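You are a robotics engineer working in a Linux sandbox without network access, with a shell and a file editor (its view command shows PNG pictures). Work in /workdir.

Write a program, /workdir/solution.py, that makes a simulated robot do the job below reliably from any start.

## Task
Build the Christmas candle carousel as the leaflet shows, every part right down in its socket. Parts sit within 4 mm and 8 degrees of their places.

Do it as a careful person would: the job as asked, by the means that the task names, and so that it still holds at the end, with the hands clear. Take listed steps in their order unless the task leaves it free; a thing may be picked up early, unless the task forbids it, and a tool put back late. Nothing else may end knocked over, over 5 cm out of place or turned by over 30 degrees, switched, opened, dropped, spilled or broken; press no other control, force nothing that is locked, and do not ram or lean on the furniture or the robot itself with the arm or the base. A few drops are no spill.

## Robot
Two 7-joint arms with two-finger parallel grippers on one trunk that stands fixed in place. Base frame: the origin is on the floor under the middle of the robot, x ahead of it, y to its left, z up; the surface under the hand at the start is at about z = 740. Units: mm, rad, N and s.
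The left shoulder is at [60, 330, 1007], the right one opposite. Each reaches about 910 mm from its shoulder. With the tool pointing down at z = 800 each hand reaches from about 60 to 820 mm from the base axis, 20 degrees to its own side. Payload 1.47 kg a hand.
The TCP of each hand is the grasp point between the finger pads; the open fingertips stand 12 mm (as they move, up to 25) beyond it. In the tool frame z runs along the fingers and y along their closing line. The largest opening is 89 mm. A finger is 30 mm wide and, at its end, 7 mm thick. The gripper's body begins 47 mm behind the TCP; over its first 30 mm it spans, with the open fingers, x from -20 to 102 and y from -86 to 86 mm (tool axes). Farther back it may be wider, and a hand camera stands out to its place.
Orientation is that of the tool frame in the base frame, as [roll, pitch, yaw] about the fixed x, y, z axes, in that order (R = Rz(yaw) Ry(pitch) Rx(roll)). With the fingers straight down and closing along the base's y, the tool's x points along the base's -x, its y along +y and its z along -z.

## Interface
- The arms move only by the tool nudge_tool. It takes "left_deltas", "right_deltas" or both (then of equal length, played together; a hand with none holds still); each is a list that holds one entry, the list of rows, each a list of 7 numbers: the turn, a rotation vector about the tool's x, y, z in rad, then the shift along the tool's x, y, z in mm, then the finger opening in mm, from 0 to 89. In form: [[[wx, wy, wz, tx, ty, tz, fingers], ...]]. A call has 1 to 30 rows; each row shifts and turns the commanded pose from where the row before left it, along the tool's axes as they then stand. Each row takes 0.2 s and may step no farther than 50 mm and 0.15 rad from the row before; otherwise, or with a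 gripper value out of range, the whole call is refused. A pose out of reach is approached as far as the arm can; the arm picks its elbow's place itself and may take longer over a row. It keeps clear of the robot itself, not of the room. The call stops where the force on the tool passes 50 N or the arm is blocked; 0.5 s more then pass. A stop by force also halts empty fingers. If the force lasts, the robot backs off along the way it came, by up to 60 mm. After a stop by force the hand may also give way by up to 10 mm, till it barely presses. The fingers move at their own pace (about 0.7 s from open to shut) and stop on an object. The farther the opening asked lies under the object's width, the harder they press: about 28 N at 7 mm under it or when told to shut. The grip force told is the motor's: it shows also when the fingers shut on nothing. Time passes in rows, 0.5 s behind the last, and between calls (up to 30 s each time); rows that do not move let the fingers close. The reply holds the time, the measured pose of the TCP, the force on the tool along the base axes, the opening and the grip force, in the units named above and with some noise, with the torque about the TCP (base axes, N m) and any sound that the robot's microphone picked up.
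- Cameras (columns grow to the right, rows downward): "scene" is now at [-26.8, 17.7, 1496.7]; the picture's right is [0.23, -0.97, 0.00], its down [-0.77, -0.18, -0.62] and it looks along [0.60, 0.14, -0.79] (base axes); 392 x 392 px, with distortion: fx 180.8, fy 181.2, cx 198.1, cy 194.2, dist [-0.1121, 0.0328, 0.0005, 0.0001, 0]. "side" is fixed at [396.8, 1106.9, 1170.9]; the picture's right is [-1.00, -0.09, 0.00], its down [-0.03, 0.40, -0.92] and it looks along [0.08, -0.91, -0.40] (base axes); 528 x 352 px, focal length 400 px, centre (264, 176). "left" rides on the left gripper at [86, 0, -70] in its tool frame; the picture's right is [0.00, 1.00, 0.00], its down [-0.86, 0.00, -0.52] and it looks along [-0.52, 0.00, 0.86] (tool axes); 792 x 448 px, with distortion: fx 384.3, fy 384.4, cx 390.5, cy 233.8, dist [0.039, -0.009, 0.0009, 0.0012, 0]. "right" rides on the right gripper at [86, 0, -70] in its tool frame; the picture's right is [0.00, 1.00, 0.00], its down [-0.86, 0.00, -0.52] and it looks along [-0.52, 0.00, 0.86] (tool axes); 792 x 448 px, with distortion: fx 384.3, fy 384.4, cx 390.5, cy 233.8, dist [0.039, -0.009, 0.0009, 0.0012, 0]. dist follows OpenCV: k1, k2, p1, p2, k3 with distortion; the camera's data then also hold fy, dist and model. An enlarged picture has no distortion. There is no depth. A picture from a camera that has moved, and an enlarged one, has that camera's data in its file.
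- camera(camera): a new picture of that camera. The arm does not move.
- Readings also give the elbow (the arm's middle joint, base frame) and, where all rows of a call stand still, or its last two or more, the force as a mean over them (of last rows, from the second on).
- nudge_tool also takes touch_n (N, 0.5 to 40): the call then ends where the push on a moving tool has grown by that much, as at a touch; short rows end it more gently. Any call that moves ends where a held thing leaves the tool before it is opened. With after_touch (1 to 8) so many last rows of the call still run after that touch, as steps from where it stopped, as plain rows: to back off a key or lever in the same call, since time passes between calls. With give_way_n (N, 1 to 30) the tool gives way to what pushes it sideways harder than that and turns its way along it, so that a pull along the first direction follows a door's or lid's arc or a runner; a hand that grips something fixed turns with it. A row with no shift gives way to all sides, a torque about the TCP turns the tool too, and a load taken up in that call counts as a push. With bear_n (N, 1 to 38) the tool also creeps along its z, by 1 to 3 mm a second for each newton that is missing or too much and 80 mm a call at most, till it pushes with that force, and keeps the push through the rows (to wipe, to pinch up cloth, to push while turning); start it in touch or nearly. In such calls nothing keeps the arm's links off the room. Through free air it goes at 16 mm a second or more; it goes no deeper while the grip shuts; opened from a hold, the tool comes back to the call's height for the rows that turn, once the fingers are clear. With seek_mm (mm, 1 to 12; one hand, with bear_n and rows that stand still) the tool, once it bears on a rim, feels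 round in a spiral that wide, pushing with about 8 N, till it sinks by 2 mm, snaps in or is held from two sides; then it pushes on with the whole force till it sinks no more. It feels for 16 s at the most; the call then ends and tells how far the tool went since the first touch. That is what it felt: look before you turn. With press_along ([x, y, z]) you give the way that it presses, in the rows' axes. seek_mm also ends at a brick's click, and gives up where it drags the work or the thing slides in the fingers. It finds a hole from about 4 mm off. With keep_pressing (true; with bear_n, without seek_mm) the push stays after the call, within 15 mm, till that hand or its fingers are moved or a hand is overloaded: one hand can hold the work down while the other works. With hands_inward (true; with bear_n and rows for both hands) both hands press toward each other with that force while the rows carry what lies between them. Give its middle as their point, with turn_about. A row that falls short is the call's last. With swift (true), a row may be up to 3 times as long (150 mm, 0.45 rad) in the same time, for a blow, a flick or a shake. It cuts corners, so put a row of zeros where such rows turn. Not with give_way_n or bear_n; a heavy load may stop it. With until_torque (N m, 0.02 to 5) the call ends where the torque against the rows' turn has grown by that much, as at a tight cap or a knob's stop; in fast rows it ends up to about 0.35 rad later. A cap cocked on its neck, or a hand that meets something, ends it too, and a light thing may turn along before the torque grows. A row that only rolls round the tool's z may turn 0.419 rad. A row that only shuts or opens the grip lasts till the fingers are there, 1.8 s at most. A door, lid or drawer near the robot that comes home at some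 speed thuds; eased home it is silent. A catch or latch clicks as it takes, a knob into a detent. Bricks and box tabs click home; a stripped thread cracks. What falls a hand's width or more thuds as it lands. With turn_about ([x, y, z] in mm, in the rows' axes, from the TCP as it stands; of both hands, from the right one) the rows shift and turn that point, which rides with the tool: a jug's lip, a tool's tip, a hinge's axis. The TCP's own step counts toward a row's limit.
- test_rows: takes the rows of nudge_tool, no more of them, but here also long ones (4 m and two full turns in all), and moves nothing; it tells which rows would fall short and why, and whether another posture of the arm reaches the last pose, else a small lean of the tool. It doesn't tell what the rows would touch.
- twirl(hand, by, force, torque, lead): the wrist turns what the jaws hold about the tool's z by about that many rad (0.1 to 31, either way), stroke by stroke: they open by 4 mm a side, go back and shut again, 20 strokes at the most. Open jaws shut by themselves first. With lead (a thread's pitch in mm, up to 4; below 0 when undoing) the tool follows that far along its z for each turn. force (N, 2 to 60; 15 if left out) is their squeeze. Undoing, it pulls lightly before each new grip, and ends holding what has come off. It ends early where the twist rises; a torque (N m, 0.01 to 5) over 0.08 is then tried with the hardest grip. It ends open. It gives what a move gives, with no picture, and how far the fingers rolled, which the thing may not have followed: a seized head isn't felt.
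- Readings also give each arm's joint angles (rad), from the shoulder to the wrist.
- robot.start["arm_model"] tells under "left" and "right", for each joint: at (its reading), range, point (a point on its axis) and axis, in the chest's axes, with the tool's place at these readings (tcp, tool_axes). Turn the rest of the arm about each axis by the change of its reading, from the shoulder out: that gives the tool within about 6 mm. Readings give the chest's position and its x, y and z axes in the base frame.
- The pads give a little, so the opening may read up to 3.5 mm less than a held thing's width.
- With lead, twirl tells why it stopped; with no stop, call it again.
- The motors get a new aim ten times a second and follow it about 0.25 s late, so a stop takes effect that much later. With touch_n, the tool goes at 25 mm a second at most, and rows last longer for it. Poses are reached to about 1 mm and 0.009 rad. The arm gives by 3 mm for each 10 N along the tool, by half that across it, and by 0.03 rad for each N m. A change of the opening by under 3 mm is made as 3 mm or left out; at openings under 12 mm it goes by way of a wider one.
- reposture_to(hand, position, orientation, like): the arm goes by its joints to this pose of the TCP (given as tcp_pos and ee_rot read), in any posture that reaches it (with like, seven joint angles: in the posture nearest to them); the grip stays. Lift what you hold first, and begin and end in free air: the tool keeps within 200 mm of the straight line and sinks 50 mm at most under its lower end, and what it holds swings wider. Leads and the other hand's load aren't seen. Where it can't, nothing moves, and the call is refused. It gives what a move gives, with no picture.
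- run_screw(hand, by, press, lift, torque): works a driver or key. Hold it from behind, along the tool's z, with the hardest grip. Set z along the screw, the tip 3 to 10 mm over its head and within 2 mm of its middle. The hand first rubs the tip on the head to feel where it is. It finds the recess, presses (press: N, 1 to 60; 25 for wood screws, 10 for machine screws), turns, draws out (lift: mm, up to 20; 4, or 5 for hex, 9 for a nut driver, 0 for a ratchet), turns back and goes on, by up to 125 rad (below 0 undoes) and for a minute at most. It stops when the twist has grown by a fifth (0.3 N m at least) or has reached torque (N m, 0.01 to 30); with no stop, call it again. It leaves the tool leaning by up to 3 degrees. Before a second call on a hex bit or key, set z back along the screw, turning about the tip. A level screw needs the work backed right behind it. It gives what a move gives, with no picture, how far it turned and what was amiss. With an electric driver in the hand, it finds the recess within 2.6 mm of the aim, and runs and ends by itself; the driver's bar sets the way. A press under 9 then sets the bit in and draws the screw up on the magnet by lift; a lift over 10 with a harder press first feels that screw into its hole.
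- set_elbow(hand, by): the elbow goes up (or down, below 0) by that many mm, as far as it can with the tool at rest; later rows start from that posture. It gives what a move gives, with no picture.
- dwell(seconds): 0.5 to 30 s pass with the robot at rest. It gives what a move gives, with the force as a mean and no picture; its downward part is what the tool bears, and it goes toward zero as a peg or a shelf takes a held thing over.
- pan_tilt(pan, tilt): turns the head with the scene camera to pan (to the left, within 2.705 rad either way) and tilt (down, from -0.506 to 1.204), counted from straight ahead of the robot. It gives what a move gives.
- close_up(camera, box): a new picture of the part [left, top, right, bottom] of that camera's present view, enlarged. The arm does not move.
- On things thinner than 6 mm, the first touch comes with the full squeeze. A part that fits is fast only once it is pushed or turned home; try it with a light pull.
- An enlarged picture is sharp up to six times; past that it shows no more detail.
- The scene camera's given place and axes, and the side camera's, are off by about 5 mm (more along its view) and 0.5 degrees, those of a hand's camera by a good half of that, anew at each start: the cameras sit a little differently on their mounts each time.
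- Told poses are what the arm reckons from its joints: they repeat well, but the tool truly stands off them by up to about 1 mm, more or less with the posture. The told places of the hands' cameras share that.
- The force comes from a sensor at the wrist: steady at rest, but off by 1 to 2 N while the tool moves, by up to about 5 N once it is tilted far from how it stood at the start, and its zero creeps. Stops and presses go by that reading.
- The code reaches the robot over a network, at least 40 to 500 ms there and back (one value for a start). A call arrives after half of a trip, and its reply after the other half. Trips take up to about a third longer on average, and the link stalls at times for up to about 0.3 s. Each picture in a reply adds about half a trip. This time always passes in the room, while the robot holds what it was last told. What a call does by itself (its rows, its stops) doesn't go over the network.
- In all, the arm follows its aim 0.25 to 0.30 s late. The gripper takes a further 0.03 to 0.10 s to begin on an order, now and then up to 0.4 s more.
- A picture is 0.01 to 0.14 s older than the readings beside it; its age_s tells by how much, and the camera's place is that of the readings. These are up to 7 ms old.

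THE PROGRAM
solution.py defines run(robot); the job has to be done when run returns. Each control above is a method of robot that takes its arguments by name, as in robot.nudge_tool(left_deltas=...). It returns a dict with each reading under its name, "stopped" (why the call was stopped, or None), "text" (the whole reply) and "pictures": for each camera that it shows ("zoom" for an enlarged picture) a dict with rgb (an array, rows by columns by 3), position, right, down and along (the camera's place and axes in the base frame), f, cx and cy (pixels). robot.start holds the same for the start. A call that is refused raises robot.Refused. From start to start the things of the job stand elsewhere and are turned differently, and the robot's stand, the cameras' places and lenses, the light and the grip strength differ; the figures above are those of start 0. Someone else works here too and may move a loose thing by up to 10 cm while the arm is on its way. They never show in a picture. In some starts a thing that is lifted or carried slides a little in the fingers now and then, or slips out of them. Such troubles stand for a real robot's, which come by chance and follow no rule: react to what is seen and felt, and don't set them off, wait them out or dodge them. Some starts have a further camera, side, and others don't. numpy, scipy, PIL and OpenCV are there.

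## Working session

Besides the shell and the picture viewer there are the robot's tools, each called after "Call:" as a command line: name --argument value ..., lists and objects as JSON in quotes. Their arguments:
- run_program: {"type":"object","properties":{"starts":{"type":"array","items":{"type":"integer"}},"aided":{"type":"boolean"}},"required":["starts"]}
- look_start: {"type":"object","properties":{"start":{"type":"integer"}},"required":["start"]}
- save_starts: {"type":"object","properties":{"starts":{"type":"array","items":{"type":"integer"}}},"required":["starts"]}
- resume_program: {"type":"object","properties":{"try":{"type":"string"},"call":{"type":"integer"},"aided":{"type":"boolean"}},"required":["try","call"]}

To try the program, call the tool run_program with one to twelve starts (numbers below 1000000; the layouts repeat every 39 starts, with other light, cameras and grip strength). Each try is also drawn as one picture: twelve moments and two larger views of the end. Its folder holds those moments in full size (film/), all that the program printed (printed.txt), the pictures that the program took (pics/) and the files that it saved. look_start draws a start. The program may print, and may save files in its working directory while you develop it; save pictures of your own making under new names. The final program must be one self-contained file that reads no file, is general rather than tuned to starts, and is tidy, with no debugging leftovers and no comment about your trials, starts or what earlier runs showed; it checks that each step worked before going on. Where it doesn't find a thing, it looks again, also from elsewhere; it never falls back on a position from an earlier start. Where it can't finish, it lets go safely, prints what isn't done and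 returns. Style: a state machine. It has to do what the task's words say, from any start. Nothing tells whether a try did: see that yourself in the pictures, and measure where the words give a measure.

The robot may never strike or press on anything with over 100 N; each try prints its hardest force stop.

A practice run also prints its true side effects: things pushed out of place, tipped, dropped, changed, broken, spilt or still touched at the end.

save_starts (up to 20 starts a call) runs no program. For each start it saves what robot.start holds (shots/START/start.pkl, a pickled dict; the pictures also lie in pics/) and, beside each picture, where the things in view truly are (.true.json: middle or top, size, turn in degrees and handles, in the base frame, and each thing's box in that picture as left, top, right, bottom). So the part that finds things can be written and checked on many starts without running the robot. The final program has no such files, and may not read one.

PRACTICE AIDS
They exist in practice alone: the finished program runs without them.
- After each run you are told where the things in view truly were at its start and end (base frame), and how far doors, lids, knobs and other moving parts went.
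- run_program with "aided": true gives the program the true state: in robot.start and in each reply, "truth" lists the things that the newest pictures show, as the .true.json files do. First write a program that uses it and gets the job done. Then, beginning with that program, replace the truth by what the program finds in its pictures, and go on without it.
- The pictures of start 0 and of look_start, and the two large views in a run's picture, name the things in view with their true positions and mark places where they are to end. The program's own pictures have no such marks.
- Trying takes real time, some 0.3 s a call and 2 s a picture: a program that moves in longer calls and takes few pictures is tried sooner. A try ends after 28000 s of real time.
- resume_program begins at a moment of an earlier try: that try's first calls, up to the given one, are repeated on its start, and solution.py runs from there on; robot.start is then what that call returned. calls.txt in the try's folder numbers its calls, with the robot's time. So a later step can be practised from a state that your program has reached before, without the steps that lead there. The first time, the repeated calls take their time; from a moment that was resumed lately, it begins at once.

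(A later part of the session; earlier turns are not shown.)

```bash
cd /workdir && ls && wc -l src/* solution.py && cat build.py devrun.py
```

```text
build.py
dev.py
devrun.py
e1.py
e2.py
e3.py
e4.py
e5.py
e6.py
ed.py
explib.py
lg.py
lv.py
mont.py
off.py
pics
pm.py
rot.py
rp.py
runs
shots
solution.py
src
start0
sv.py
t1.py
t10.py
t11.py
t12.py
t13.py
t14.py
t15.py
t16.py
t17.py
t18.py
t19.py
t2.py
t20.py
t21.py
t22.py
t23.py
t24.py
t3.py
t4.py
t5.py
t6.py
t7.py
t8.py
t9.py
tmp
topmap.py
x1.py
x2.py
x3.py
   168 src/a_geom.py
   157 src/b_models.py
   248 src/c_fit.py
   216 src/d_arm.py
   397 src/e_find.py
   349 src/f_plan.py
   207 src/g_work.py
   259 src/h_job.py
  2049 solution.py
  4050 total
"""build.py final | dev [RUNDIR CALL[:STATE]] [-x extra.py] [-s 'stop expr']"""
import glob,sys,pickle,base64
a=sys.argv[1:]
def opt(k):
    if k in a: i=a.index(k); v=a[i+1]; del a[i:i+2]; return v
extra,stop=opt('-x'),opt('-s')
s=''.join(open(f).read() for f in sorted(glob.glob('src/*.py')))
if a[0]=='final': s=''.join(l for l in s.splitlines(True) if not l.rstrip().endswith('# DBG'))
else:
    s+='\n\n'+open('devrun.py').read()
    if len(a)>1:
        pts=pickle.load(open(f'runs/{a[1]}/log.pkl','rb'))[2]; c,_,n=a[2].partition(':')
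        p=[p for p in pts if p[0]==int(c) and p[1].startswith(n)][0]
        s+=f'\nRESUME={(p[0],p[1],base64.b64encode(p[2]).decode())!r}\n'; print('resume',p[:2])
    if stop: s+=f'\nSTOP=lambda job,state: {stop}\n'
    if extra: s+='\n'+open(extra).read()
open('solution.py','w').write(s); compile(s,'solution.py','exec'); print(len(s.splitlines()),'lines')
import pickle,io,base64,zlib,time,traceback
DBG=1
np.set_printoptions(precision=2,suppress=True,linewidth=200)
NOTES=open('notes.txt','w'); _print=print
def note(*a): _print(*[x[:17] if isinstance(x,str) and x.startswith('stopped in') and 'as much as' in x else x for x in a],flush=True,file=NOTES)
def print(*a): note('!!',*a); _print(f'[{REC.calls}]',*[str(x)[:1500 if 'Traceback' in str(x) else 130] for x in a],flush=True)
KINDS_BY_NAME={k.name:k for k in Scene.KINDS}
class Recorder:
    def __init__(s,robot,calls=0): s.robot=robot; s.start=robot.start; s.Refused=robot.Refused; s.log=[]; s.calls=calls; s.points=[]; s.t0=time.time()
    def __getattr__(s,name):
        def call(**kw):
            try: r=getattr(s.robot,name)(**kw)
            except s.Refused as e: s.calls+=1; s.log.append((name,kw,str(e))); raise
            s.calls+=1; k=dict(r); k['pictures']={c:{**p,'rgb':cv2.imencode('.png',p['rgb'])[1]} for c,p in r.get('pictures',{}).items()}
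            s.log.append((name,kw,k)); return r
        return call
def freeze(job):
    class P(pickle.Pickler):
        def persistent_id(s,o):
            if isinstance(o,Kind): return ('kind',o.name)
            if o is REC: return ('robot',)
            if isinstance(o,State): return ('state',o.name)
            if isinstance(o,type) and globals().get(o.__name__) is o and o.__name__!='Rotation' and o.__name__!='cKDTree': return ('class',o.__name__)
            if isinstance(o,np.ndarray) and o.ndim==3 and o.dtype==np.uint8: return ('blank',o.shape)
    b=io.BytesIO(); P(b,2).dump(job); return zlib.compress(b.getvalue())
def thaw(data):
    class U(pickle.Unpickler):
        def persistent_load(s,p):
            return {'kind':lambda:KINDS_BY_NAME[p[1]],'robot':lambda:REC,'state':lambda:State[p[1]],'class':lambda:globals()[p[1]],'blank':lambda:np.zeros(p[1],np.uint8)}[p[0]]()
    return U(io.BytesIO(zlib.decompress(data))).load()
def checkpoint(job,state):
    note(f'[{REC.calls}] {state.name} t={job.arms[0].readings["time_s"]:.0f} real={time.time()-REC.t0:.0f}')
    REC.points.append((REC.calls,state.name,freeze(job)))
    if STOP and STOP(job,state): raise SystemExit
RESUME=None; STOP=None; _run=run
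def run(robot):
    global REC
    REC=Recorder(robot,RESUME[0] if RESUME else 0); first=REC.calls
    try:
        if RESUME:
            job,state=thaw(base64.b64decode(RESUME[2])),State[RESUME[1]]
            while state is not State.DONE: checkpoint(job,state); state=job.step(state)
        else: _run(REC)
    except SystemExit: pass
    except Exception: print(traceback.format_exc())
    finally: pickle.dump((first,REC.log,REC.points,dict(robot.start)),open('log.pkl','wb'))
```

```bash
cd /workdir && cat src/a_geom.py src/b_models.py src/c_fit.py
```

```text
import copy
import enum
import functools
import itertools

import cv2
import numpy as np
from scipy import ndimage, optimize
from scipy.spatial import cKDTree
from scipy.spatial.transform import Rotation

PI = np.pi
X, Y, Z = np.eye(3)


# ---------------------------------------------------------------- rigid motions

def rot(vector):
    return Rotation.from_rotvec(vector).as_matrix()


def rotvec(R):
    return Rotation.from_matrix(R).as_rotvec()


def frame(p=(0, 0, 0), R=None):
    T = np.eye(4)
    T[:3, 3] = p
    if R is not None:
        T[:3, :3] = R
    return T


def flat(x, y, z, yaw=0.0):
    return frame((x, y, z), rot(Z * yaw))


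def inv(T):
    return frame(-T[:3, :3].T @ T[:3, 3], T[:3, :3].T)


def apply(T, points):
    return np.asarray(points, float) @ T[:3, :3].T + T[:3, 3]


def shifted(T, by):
    return frame(T[:3, 3] + by, T[:3, :3])


def turned(T, vector, about):
    """T turned by a rotation vector about a point."""
    R = rot(vector)
    return frame(about + R @ (T[:3, 3] - about), R @ T[:3, :3])


def unit(v):
    return v / np.maximum(np.linalg.norm(v, axis=-1, keepdims=True), 1e-12)


def norm(v):
    return float(np.linalg.norm(v))


def heading(angle):
    return np.array([np.cos(angle), np.sin(angle), 0.0])


def bearing_of(v):
    return float(np.arctan2(v[1], v[0]))


def wrap(angle, period=2 * PI):
    return (angle + period / 2) % period - period / 2


def angle_between(a, b):
    return float(np.arctan2(norm(np.cross(a, b)), np.dot(a, b)))


def swing(a, b):
    """The shortest rotation vector that takes direction a to b."""
    return unit(np.cross(a, b)) * angle_between(a, b)


# ---------------------------------------------------------------- meshes

class Mesh:
    """Triangles with a material each, and the edges that can show in a picture."""

    def __init__(self, *pieces):
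        starts = np.cumsum([0] + [len(p[0]) for p in pieces])
        self.V = np.vstack([p[0] for p in pieces])
        self.pieces = [p[0] for p in pieces]
        self.F = np.vstack([p[1] + s for p, s in zip(pieces, starts)])
        self.material = np.concatenate([np.full(len(p[1]), p[2]) for p in pieces])
        a, b, c = (self.V[self.F[:, k]] for k in range(3))
        across = np.cross(b - a, c - a)
        self.area = np.linalg.norm(across, axis=1) / 2
        self.normal = unit(across)
        faces = {}
        for k, (i, j, m) in enumerate(self.F):
            if self.area[k] > 1e-6:
                for edge in ((i, j), (j, m), (m, i)):
                    faces.setdefault((min(edge), max(edge)), []).append(k)
        self.E = np.array(list(faces))
        self.sides = np.array([(f[0], f[-1]) for f in faces.values()])
        bend = np.sum(self.normal[self.sides[:, 0]] * self.normal[self.sides[:, 1]], 1)
        self.crease = (bend < 0.8) | (self.sides[:, 0] == self.sides[:, 1])
        self.middle = (self.V.min(0) + self.V.max(0)) / 2
        self.radius = np.linalg.norm(self.V - self.middle, axis=1).max()
        self.samples = {}

    def surface(self, spacing):
        """Points spread over the surface, with the face that each lies on."""
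        if spacing not in self.samples:
            random = np.random.default_rng(0)
            count = int(12 * self.area.sum() / spacing ** 2) + 1
            face = random.choice(len(self.F), count, p=self.area / self.area.sum())
            points = np.einsum('nk,nkd->nd', random.dirichlet([1, 1, 1], count), self.V[self.F[face]])
            _, keep = np.unique(np.round(points / spacing), axis=0, return_index=True)
            self.samples[spacing] = points[keep], face[keep]
        return self.samples[spacing]


def lathe(profile, material, at=(0, 0), n=32):
    """A solid of revolution; the profile (radius, z) runs outward along the bottom and then up."""
    a = np.arange(n) * 2 * PI / n
    grow = 2 / (1 + np.cos(PI / n))
    V = np.vstack([np.c_[at[0] + grow * r * np.cos(a), at[1] + grow * r * np.sin(a), np.full(n, z)]
                   for r, z in profile])
    i, j = np.arange(n), (np.arange(n) + 1) % n
    F = []
    for k in range(len(profile) - 1):
        low, high = k * n, k * n + n
        if profile[k][0] == 0:
            F.append(np.c_[np.full(n, low), high + j, high + i])
        elif profile[k + 1][0] == 0:
            F.append(np.c_[low + i, low + j, np.full(n, high)])
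        else:
            F += [np.c_[low + i, low + j, high + j], np.c_[low + i, high + j, high + i]]
    return V, np.vstack(F), material


def prism(outline, low, high, material, T=np.eye(4)):
    """An upright prism on a counter-clockwise outline that can be seen whole from its middle."""
    outline = np.asarray(outline, float)
    n = len(outline)
    ring = np.vstack([outline, outline.mean(0)])
    V = np.vstack([np.c_[ring, np.full(n + 1, low)], np.c_[ring, np.full(n + 1, high)]])
    i, j, m = np.arange(n), (np.arange(n) + 1) % n, np.full(n, n)
    up = n + 1
    F = np.vstack([np.c_[m, j, i], np.c_[i, j, j + up], np.c_[i, j + up, i + up], np.c_[m, i, j] + up])
    return apply(T, V), F, material


def block(xs, ys, zs, material, T=np.eye(4)):
    return prism([(xs[0], ys[0]), (xs[1], ys[0]), (xs[1], ys[1]), (xs[0], ys[1])], *zs, material, T)


def patch(outline, z, material, T=np.eye(4)):
    """A mark on a face that looks up, such as a stripe or the mouth of a hole."""
    n = len(outline)
    V = np.c_[np.asarray(outline, float), np.full(n, z)]
    return apply(T, V), np.c_[np.zeros(n - 2, int), np.arange(1, n - 1), np.arange(2, n)], material


def ring_of(radius, count, phase=0.0):
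    return [radius * heading(phase + 2 * PI * k / count)[:2] for k in range(count)]


# ---------------------------------------------------------------- the parts (mm, in their own axes)

TABLE, WOOD, RED, BROWN, BRASS, WHITE, FIR, DARK = range(8)

SOCKET_RADIUS, CUP_RADIUS, RING_RADIUS, HOLE_RADIUS = 69.0, 85.0, 31.0, 21.0
SHAFT_TOP = 185.0
BLADE = frame((0, 0, 5.75), rot(X * np.radians(28)))


def square(x, y, half):
    return [(x - half, y - half), (x + half, y - half), (x + half, y + half), (x - half, y + half)]


def base_mesh():
    socket = [(11, 20), (11, 32.7), (10, 33.7), (4.15, 33.7), (4.15, 21)]
    cup = [(13.5, 20), (13.5, 20.7), (9.9, 20.7), (9.9, 36), (8.25, 36), (7.6, 35), (7.6, 21)]
    return Mesh(lathe([(0, 0), (100, 0), (100, 16.8), (97, 20), (0, 20)], BROWN, n=64),
                lathe([(8, 20), (8, 42), (4.2, 42), (2.6, 40), (2.6, 21)], BRASS, n=24),
                *[lathe(socket, RED, at, n=24) for at in ring_of(SOCKET_RADIUS, 4, PI / 4)],
                *[lathe(cup, BRASS, at, n=24) for at in ring_of(CUP_RADIUS, 4)])


def turntable_mesh():
    ring = [(14.05, 30), (14.05, 36.4), (12.4, 36.4), (12.0, 35.6), (12.0, 30)]
    return Mesh(lathe([(0, 0), (1.7, 0), (2.4, 0.8), (2.4, 24)], BRASS, n=12),
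                lathe([(0, 24), (48, 24), (48, 29.2), (47.2, 30), (0, 30)], WHITE, n=48),
                lathe([(6.9, 30), (6.9, 58.5), (5, 60.7), (0, 60.7)], WOOD, n=24),
                lathe([(2.35, 60.7), (2.35, 184.2), (1.6, 185), (0, 185)], BRASS, n=16),
                *[lathe(ring, RED, at) for at in ring_of(RING_RADIUS, 3)])


def tree_mesh():
    crown = [(8.8, 10.3), (13.45, 13.2), (13.45, 17.1), (9.8, 25.5), (11.45, 26.3), (11.45, 30.3),
             (8, 39), (9, 41.3), (9, 43.7), (0.75, 59), (0, 59)]
    return Mesh(lathe([(0, 0), (11.1, 0), (11.1, 8.3), (8.8, 10.3)], WOOD, n=24), lathe(crown, FIR, n=24))


def post_mesh():
    half = [(0, 0), (2.8, 0), (4, 1.2), (4, 12), (8, 12), (8, 20), (5.5, 24.2), (7.85, 29), (5.9, 34.5),
            (6.95, 50), (7.35, 67)]
    return Mesh(lathe(half + [(r, 134 - z) for r, z in half[-2::-1]], WOOD, n=20))


def cross_mesh():
    def boss(hole, radius, at=(0, 0)):
        return lathe([(hole, 12), (hole, 0), (radius, 0), (radius, 12), (hole, 12)], RED, at, n=24)

    arms = [block((11, 60), (-8, 8), (0.1, 11.9), RED, flat(0, 0, 0, PI / 4 + k * PI / 2)) for k in range(4)]
    return Mesh(boss(2.8, 15), *arms, *[boss(4.35, 12.5, at) for at in ring_of(SOCKET_RADIUS, 4, PI / 4)])


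def candle_mesh():
    return Mesh(lathe([(0, 0), (6, 0), (6.9, 1), (6.9, 66.9), (4, 70), (0, 70)], RED, n=20),
                lathe([(0.6, 70), (0.6, 77), (0, 77)], WHITE, n=6))


def hub_mesh():
    holes = [patch(square(HOLE_RADIUS, 0, 3.12), 20.02, DARK, flat(0, 0, 0, k * PI / 3)) for k in range(6)]
    return Mesh(lathe([(0, 0), (28, 0), (28, 20), (0, 20)], WOOD, n=48), *holes)


def vane_mesh():
    half = [(30, 11.05), (84.4, 22), (91.4, 21.1), (96.7, 17.3), (99.45, 12.4), (100.15, 7.5)]
    return Mesh(block((-3.03, 3.03), (-3.03, 3.03), (-13.5, 0), WOOD),
                block((-3.65, 33.8), (-3.95, 3.95), (0, 11.65), WOOD),
                prism([(x, -y) for x, y in half] + half[::-1], -0.95, 0.95, WOOD, BLADE),
                patch([(80.1, -17), (87.1, -18), (87.1, 18), (80.1, 17)], 0.98, RED, BLADE))


def post_rack_mesh():
    return Mesh(block((-90.3, 90.3), (-42.7, 42.7), (0, 18), WOOD))


def vane_rack_mesh():
    return Mesh(block((-90.4, 90.4), (-25.4, 25.4), (0, 22), WOOD))


def stand_mesh():
    return Mesh(block((-37.7, 37.7), (-37.7, 37.7), (0, 24), WOOD))


def leaflet_mesh():
    board = frame((0, 0, 1), rot(-Y * np.radians(60)))
    return Mesh(block((0, 193), (-210, 210), (0, 2), WHITE), block((0, 297), (-210, 210), (-3, 1), WHITE, board))


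def fingertip(gap):
    """How far the fingertips stand beyond the TCP at this opening."""
    return float(np.sqrt(54.9 ** 2 - (gap / 2 - 9) ** 2)) - 29.9


def finger_boxes(gap):
    """One finger's pad, blade, backing, pivot and link, then the other's, as (x, y, z) spans in the tool frame."""
    tip, inner = fingertip(gap) - 0.4, gap / 2
    one = [((-14.3, 14.3), (inner, inner + 2), (tip - 37, tip - 1.2)),
           ((-15, 15), (inner + 2, inner + 7.1), (tip - 37, tip)),
           ((-10, 10), (inner + 7.1, inner + 13.3), (tip - 37, tip - 12.3)),
           ((-15, 15), (inner, inner + 22), (tip - 56, tip - 35)),
           ((-15, 15), (inner, 55 + 0.36 * gap), (-75, tip - 54))]
    return one + [(xs, (-ys[1], -ys[0]), zs) for xs, ys, zs in one]


def finger_mesh(gap, grow=0.0, pieces=5):
    return Mesh(*[block(*np.add(spans, (-grow, grow)), DARK)
                  for k, spans in enumerate(finger_boxes(gap)) if k % 5 < pieces])


class Kind:
    """A kind of thing: its shape, how many there are, and the ways in which it may stand or lie.

    period is the turn about its own z that leaves it the same (0 if any does). Each rest is a
    rotation and the height at which the thing is best seen from above when it rests so.
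    """

    def __init__(self, name, mesh, count, period, rests, slots=()):
        self.name, self.mesh, self.count, self.period, self.slots = name, mesh, count, period, slots
        self.rests = [(self.resting(Rotation.from_euler('xyz', (roll, pitch, 0), degrees=True).as_matrix()), height)
                      for roll, pitch, height in rests]

    def resting(self, R):
        return frame((0, 0, -np.min(self.mesh.V @ R[2])), R)


TREE = Kind('tree', tree_mesh(), 3, 0, [(0, 0, 20), (0, 99, 15)])
POST = Kind('post', post_mesh(), 4, 0, [(0, 90, 10)])
CANDLE = Kind('candle', candle_mesh(), 4, 0, [(0, 0, 20), (0, 90, 10)])
VANE = Kind('vane', vane_mesh(), 6, 2 * PI, [(-30, 10, 10), (152, 0, 10)])
CROSS = Kind('cross', cross_mesh(), 1, PI / 2, [(0, 0, 10)])
HUB = Kind('hub', hub_mesh(), 1, PI / 3, [(0, 0, 20)])
TURNTABLE = Kind('turntable', turntable_mesh(), 1, 2 * PI / 3, [(0, 0, 30), (0, 26.6, 25), (0, 106.4, 40)])
BASE = Kind('base', base_mesh(), 1, PI / 2, [(0, 0, 20)])
POST_RACK = Kind('post rack', post_rack_mesh(), 1, PI, [(0, 0, 20)],
                 [(kind, frame((x, y, z))) for kind, z in ((POST, 7), (CANDLE, 5))
                  for x in (-69, -23, 23, 69) for y in (-24, 24)])
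VANE_RACK = Kind('vane rack', vane_rack_mesh(), 1, PI, [(0, 0, 20)],
                 [(VANE, flat(x, 18 * side, 22.2, side * PI / 2)) for x in (-64, 0, 64) for side in (-1, 1)])
STAND = Kind('stand', stand_mesh(), 1, PI / 2, [(0, 0, 20)])
LEAFLET = Kind('leaflet', leaflet_mesh(), 1, 2 * PI, [(0, 0, 0)])


class Seats:
    """Where a kind of part goes: the kind that holds it, the poses in that one's axes, and how deep it goes in."""

    def __init__(self, holder, poses, depth):
        self.holder, self.poses, self.depth = holder, poses, depth


SEATS = {
    TURNTABLE: Seats(BASE, [frame((0, 0, 20))], 22),
    TREE: Seats(TURNTABLE, [frame((*at, 30)) for at in ring_of(RING_RADIUS, 3)], 6.4),
    POST: Seats(BASE, [frame((*at, 21.7)) for at in ring_of(SOCKET_RADIUS, 4, PI / 4)], 12),
    CROSS: Seats(BASE, [frame((0, 0, 143.7))], 12),
    CANDLE: Seats(BASE, [frame((*at, 20)) for at in ring_of(CUP_RADIUS, 4)], 16),
    HUB: Seats(CROSS, [frame((0, 0, 47.3))], 14),
    VANE: Seats(HUB, [flat(0, 0, 0, k * PI / 3) @ frame((HOLE_RADIUS, 0, 20.1)) for k in range(6)], 13.5)}


# ---------------------------------------------------------------- pictures and edge fitting

# Colours against the table's green: the logarithms of red / green, blue / green and brightness.
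SWATCHES = np.array([
    (TABLE, 0, 0, 0), (TABLE, 0, 0, 0.3), (TABLE, -0.02, -0.03, -0.5), (TABLE, 0, -0.05, -1),
    (WOOD, 0.35, -0.11, 0.5), (WOOD, 0.4, -0.2, 0.1), (WOOD, 0.38, -0.24, -0.4),
    (RED, 0.8, 0.16, 0), (RED, 1.2, 0.15, -0.6), (RED, 0.6, 0.15, 0.2), (RED, 0.9, 0.1, -1),
    (BROWN, 0.62, -0.22, -0.15), (BROWN, 0.55, -0.1, 0.05), (BROWN, 0.68, -0.25, -0.8),
    (BRASS, 0.42, -0.9, 0), (BRASS, 0.38, -0.6, 0.3), (BRASS, 0.4, -0.7, -0.7),
    (WHITE, 0.24, 0.13, 0.6), (WHITE, 0.24, 0.13, 0.1),
    (FIR, -0.42, -0.37, -0.45), (FIR, -0.3, -0.3, -0.9),
    (DARK, 0.22, 0.14, -1.2), (DARK, 0.22, 0.14, -0.6)])


class Camera:
    """What has been learnt about a hand camera: how it sits on its mount and how it sees the table."""

    def __init__(self, mount):
        self.mount, self.correction = mount, np.eye(4)
        self.greens = []

    def note_green(self, rgb):
        red, green, blue = np.log(rgb[::8, ::8].reshape(-1, 3) + 4.0).T
        table = (green - (red + blue) / 2 > 0.1) & (green > max(np.median(green) - 0.5, 3.5)) & (green > red - 0.02)
        if table.mean() > 0.15:
            self.greens.append([np.median(c[table]) for c in (red, green, blue)])

    def materials(self, rgb):
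        """The likeliest material at each pixel."""
        level = np.log(cv2.GaussianBlur(rgb.astype(np.float32), (0, 0), 0.8) + 4) - np.median(self.greens, 0)
        colour = level @ np.array([[1, 0, 0], [-1, -1, 0.3], [0, 1, 0]])
        swatches = SWATCHES[:, 1:] * [1, 1, 0.3]
        return SWATCHES[np.argmax(colour @ swatches.T - 0.5 * np.sum(swatches ** 2, 1), -1), 0].astype(np.uint8)


class View:
    """An undistorted picture from a hand camera, with the poses of the camera and the fingers."""

    def __init__(self, picture, camera, tool, gap, load=()):
        self.rgb = np.ascontiguousarray(picture['rgb'])
        self.f = picture['f']
        self.centre = np.array([picture['cx'], picture['cy']]) - 0.5
        self.size = np.array(self.rgb.shape[1::-1])
        self.told, self.camera, self.tool, self.gap = tool @ camera.mount, camera, tool, gap
        self.screens = [(finger_mesh(gap, 1.2), tool), *load]
        self.blurs = {}

    @property
    def T(self):
        return self.told @ self.camera.correction

    def materials(self):
        return self.camera.materials(self.rgb)

    def cover(self, bodies):
        """The pixels in which these bodies show."""
        mask = np.zeros(self.rgb.shape[:2], np.uint8)
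        for mesh, pose in bodies:
            for piece in mesh.pieces:
                seen = apply(inv(self.T) @ pose, piece)
                if seen[:, 2].max() > 20:
                    seen[:, 2] = np.maximum(seen[:, 2], 10)
                    cv2.fillConvexPoly(mask, cv2.convexHull(np.round(self.pixels(seen)).astype(np.int32)), 1)
        return mask > 0

    def pixels(self, seen):
        return self.f * seen[..., :2] / np.maximum(seen[..., 2:], 1.0) + self.centre

    def project(self, points):
        return self.pixels(apply(inv(self.T), points))

    def inside(self, uv, border=0):
        return np.all((uv >= border) & (uv <= self.size - 1 - border), axis=-1)

    def on_level(self, uv, z):
        """Where the rays of these pixels meet the level z."""
        xy = (np.asarray(uv, float) - self.centre) / self.f
        ray = np.concatenate([xy, np.ones_like(xy[..., :1])], -1) @ self.T[:3, :3].T
        return self.T[:3, 3] + ray * (z - self.T[2, 3]) / np.minimum(ray[..., 2:], -0.02)

    def scale_at(self, point):
        """Pixels to the millimetre."""
        return self.f / max(apply(inv(self.T), point)[2], 20.0)

    def sample(self, uv, blur):
        if blur not in self.blurs:
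            smooth = cv2.GaussianBlur(self.rgb.astype(np.float32), (0, 0), blur)
            self.blurs[blur] = np.sqrt(smooth / (smooth.mean() + 1) + 0.05)
        return np.stack([ndimage.map_coordinates(self.blurs[blur][..., k], [uv[..., 1], uv[..., 0]],
                                                 order=1, mode='nearest') for k in range(3)], -1)

    def hidden(self, seen, bodies):
        """Which of these points, in camera axes, lie behind one of the bodies (mesh, pose)."""
        out = np.zeros(len(seen), bool)
        ray = seen[:, :2] / seen[:, 2:]
        for mesh, pose in bodies if len(seen) else ():
            T = inv(self.T) @ pose
            middle = apply(T, mesh.middle)
            if np.linalg.norm(np.cross(unit(seen), middle), axis=1).min() > mesh.radius:
                continue
            corners = apply(T, mesh.V)[mesh.F]
            normal = mesh.normal @ T[:3, :3].T
            level = np.sum(normal * corners[:, 0], 1)
            front = (level < 0) & (corners[..., 2].min(1) > 5)
            corners, normal, level = corners[front], normal[front], level[front]
            shape = corners[..., :2] / corners[..., 2:]
            low, high = shape.min(1), shape.max(1)
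            i, k = np.nonzero((ray[:, None, 0] >= low[:, 0]) & (ray[:, None, 0] <= high[:, 0])
                              & (ray[:, None, 1] >= low[:, 1]) & (ray[:, None, 1] <= high[:, 1]))
            d = shape[k] - ray[i, None]
            e = np.roll(d, -1, axis=1)
            within = np.all(d[..., 0] * e[..., 1] - d[..., 1] * e[..., 0] <= 0, axis=1)
            toward = np.sum(normal[k] * seen[i], 1)
            before = (toward - level[k] < -0.25)
            out[i[within & before]] = True
        return out


def contour(view, mesh, pose, others=(), count=500):
    """Visible points of the mesh's outline and creases: edge, place along it, point and direction."""
    T = inv(view.T) @ pose
    eye = inv(T)[:3, 3]
    front = np.sum(mesh.normal * (eye - mesh.V[mesh.F[:, 0]]), 1) > 0
    one, two = front[mesh.sides[:, 0]], front[mesh.sides[:, 1]]
    edges = np.nonzero((one != two) | (mesh.crease & one))[0]
    ends = view.pixels(apply(T, mesh.V[mesh.E[edges]]))
    length = np.minimum(np.linalg.norm(ends[:, 1] - ends[:, 0], axis=1), 3000) + 1e-9
    run = np.cumsum(length)
    marks = np.arange(1.0, run[-1], max(run[-1] / (2 * count), 3.0))
    k = np.searchsorted(run, marks)
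    edge, along = edges[k], 1 - (run[k] - marks) / length[k]
    a, b = mesh.V[mesh.E[edge, 0]], mesh.V[mesh.E[edge, 1]]
    points = a + (b - a) * along[:, None]
    seen = apply(T, points)
    keep = np.nonzero((seen[:, 2] > 20) & view.inside(view.pixels(seen), 4))[0]
    keep = keep[~view.hidden(seen[keep], [(mesh, pose), *others, *view.screens])]
    return edge[keep], along[keep], points[keep], unit(b - a)[keep]


def edge_normals(view, pose, points, directions):
    uv = view.project(apply(pose, points))
    tangent = unit(view.project(apply(pose, points + 0.1 * directions)) - uv)
    return uv, np.c_[-tangent[:, 1], tangent[:, 0]]


def find_edges(view, uv, normal, reach):
    """The offset of the likeliest picture edge along each normal, and how clear it is (0 to 1)."""
    pitch = max(0.5, reach / 14)
    blur = 1.0 if reach < 8 else 1.6
    offsets = np.arange(-np.ceil(reach / pitch) - 2, np.ceil(reach / pitch) + 2.5) * pitch
    tangent = np.c_[normal[:, 1], -normal[:, 0]]
    line = uv[:, None] + offsets[:, None] * normal[:, None]
    colour = sum(view.sample(line + side * tangent[:, None], blur) for side in (-1.5, 0, 1.5)) / 3
    slope = np.linalg.norm(colour[:, 2:] - colour[:, :-2], axis=2) / (2 * pitch)
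    left, mid, right = slope[:, :-2], slope[:, 1:-1], slope[:, 2:]
    offsets = offsets[2:-2]
    merit = np.where((mid >= left) & (mid > right), np.sqrt(mid), 0) / (1 + 2 * (offsets / reach) ** 2)
    rows, best = np.arange(len(uv)), merit.argmax(1)
    a, b, c = left[rows, best], mid[rows, best], right[rows, best]
    found = offsets[best] + pitch * np.clip((a - c) / np.minimum(2 * (a - 2 * b + c), -1e-9), -0.5, 0.5)
    clear = np.clip((b - 0.006) / 0.02, 0, 1) * (merit[rows, best] > 0)
    return found, clear


def edge_misses(view, seen, normal, target):
    """By how many pixels each point misses its edge, and how that changes as the point moves."""
    depth = seen[:, 2:]
    slope = np.c_[normal, -np.sum(normal * seen[:, :2] / depth, 1)] * view.f / depth
    return np.sum(normal * (target - view.pixels(seen)), 1), slope


class Fit:
    """A fitted pose and the edges that its outline met.

    share tells how much of the outline was found, crosswise how much of what runs across the picture.
    """

    def __init__(self, pose, share=0.0, crosswise=0.0, points=0, matches=()):
        self.pose, self.share, self.crosswise, self.points, self.matches = pose, share, crosswise, points, matches


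def fit_pose(mesh, pose, views, spread, reach=3.0, others=(), pivot=None, expected=None, axes=np.eye(3)):
    """Moves the pose until the mesh's edges lie on the pictures' edges.

    spread holds how far the pose may lie from the expected one: three turns (rad) and three
    shifts (mm) of the pivot along the axes. reach (mm) is how far edges are sought at first.
    """
    pivot = mesh.middle if pivot is None else pivot
    expected = pose if expected is None else expected
    axes = np.kron(np.eye(2), axes)
    prior = axes @ np.diag(1 / np.asarray(spread, float) ** 2) @ axes.T
    for width in (reach, reach * 0.7, reach * 0.45, reach * 0.25, reach * 0.12, 0, 0):
        matches = []
        for view in views:
            _, _, points, directions = contour(view, mesh, pose, others)
            if len(points):
                uv, normal = edge_normals(view, pose, points, directions)
                pixels = max(width * view.scale_at(apply(pose, pivot)), 2.5)
                found, clear = find_edges(view, uv, normal, pixels)
                matches.append((view, points, normal, uv + found[:, None] * normal, clear, pixels))
        if not matches:
            return Fit(pose)
        for _ in range(4):
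            centre = apply(pose, pivot)
            information = prior.copy()
            pull = prior @ np.r_[rotvec(expected[:3, :3] @ pose[:3, :3].T), apply(expected, pivot) - centre]
            met = []
            for view, points, normal, target, clear, pixels in matches:
                world = apply(pose, points)
                miss, slope = edge_misses(view, apply(inv(view.T), world), normal, target)
                slope = slope @ view.T[:3, :3].T
                J = np.c_[np.cross(world - centre, slope), slope]
                scale = pixels / 3.5
                weight = clear / (1 + (miss / scale) ** 2) ** 2 / (2 * scale) ** 2
                information += J.T @ (J * weight[:, None])
                pull += J.T @ (miss * weight)
                met.append((clear > 0.1) & (np.abs(miss) < max(1.4, 0.2 * view.scale_at(centre))))
            step = np.linalg.solve(information, pull)
            pose = shifted(turned(pose, step[:3], centre), step[3:])
    met, across = np.concatenate(met), np.concatenate([match[2][:, 1] ** 2 for match in matches])
    return Fit(pose, met.mean(), met @ across / (across.sum() + 3), len(met), matches)


def slide_to_edges(view, mesh, pose, spread, reach, others=()):
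    """Shifts the pose by up to reach mm across the picture, to where its outline meets most edges."""
    _, _, points, directions = contour(view, mesh, pose, others, count=200)
    if len(points) < 10:
        return pose
    uv, normal = edge_normals(view, pose, points, directions)
    centre = apply(pose, points).mean(0)
    pixels = reach * view.scale_at(centre)
    pitch = max(1.0, pixels / 16)
    smooth = cv2.GaussianBlur(view.rgb.astype(np.float32), (0, 0), max(1.0, 0.6 * pitch))
    smooth = np.sqrt(smooth / (smooth.mean() + 1) + 0.05)
    gy, gx = np.gradient(smooth, axis=(0, 1))
    steps = np.arange(-np.ceil(pixels / pitch), np.ceil(pixels / pitch) + 1) * pitch
    grid = np.array(list(itertools.product(steps, steps)))
    u, v = np.moveaxis(np.clip(np.round(uv + grid[:, None]).astype(int), 0, view.size - 1), -1, 0)
    across = np.linalg.norm(gx[v, u] * normal[:, :1] + gy[v, u] * normal[:, 1:], axis=-1)
    along = np.linalg.norm(gx[v, u] * normal[:, 1:] - gy[v, u] * normal[:, :1], axis=-1)
    score = np.clip(across - along, 0, 0.05 / max(1.0, 0.6 * pitch)).mean(1)
    best = grid[np.argmax(score * (1 - 0.1 * np.sum(grid ** 2, 1) / pixels ** 2))]
    J = (view.project(centre + np.eye(3)) - view.project(centre)).T
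    cover = np.diag(np.asarray(spread[3:], float) ** 2)
    return shifted(pose, cover @ J.T @ np.linalg.solve(J @ cover @ J.T + 0.25 * np.eye(2), best))
```

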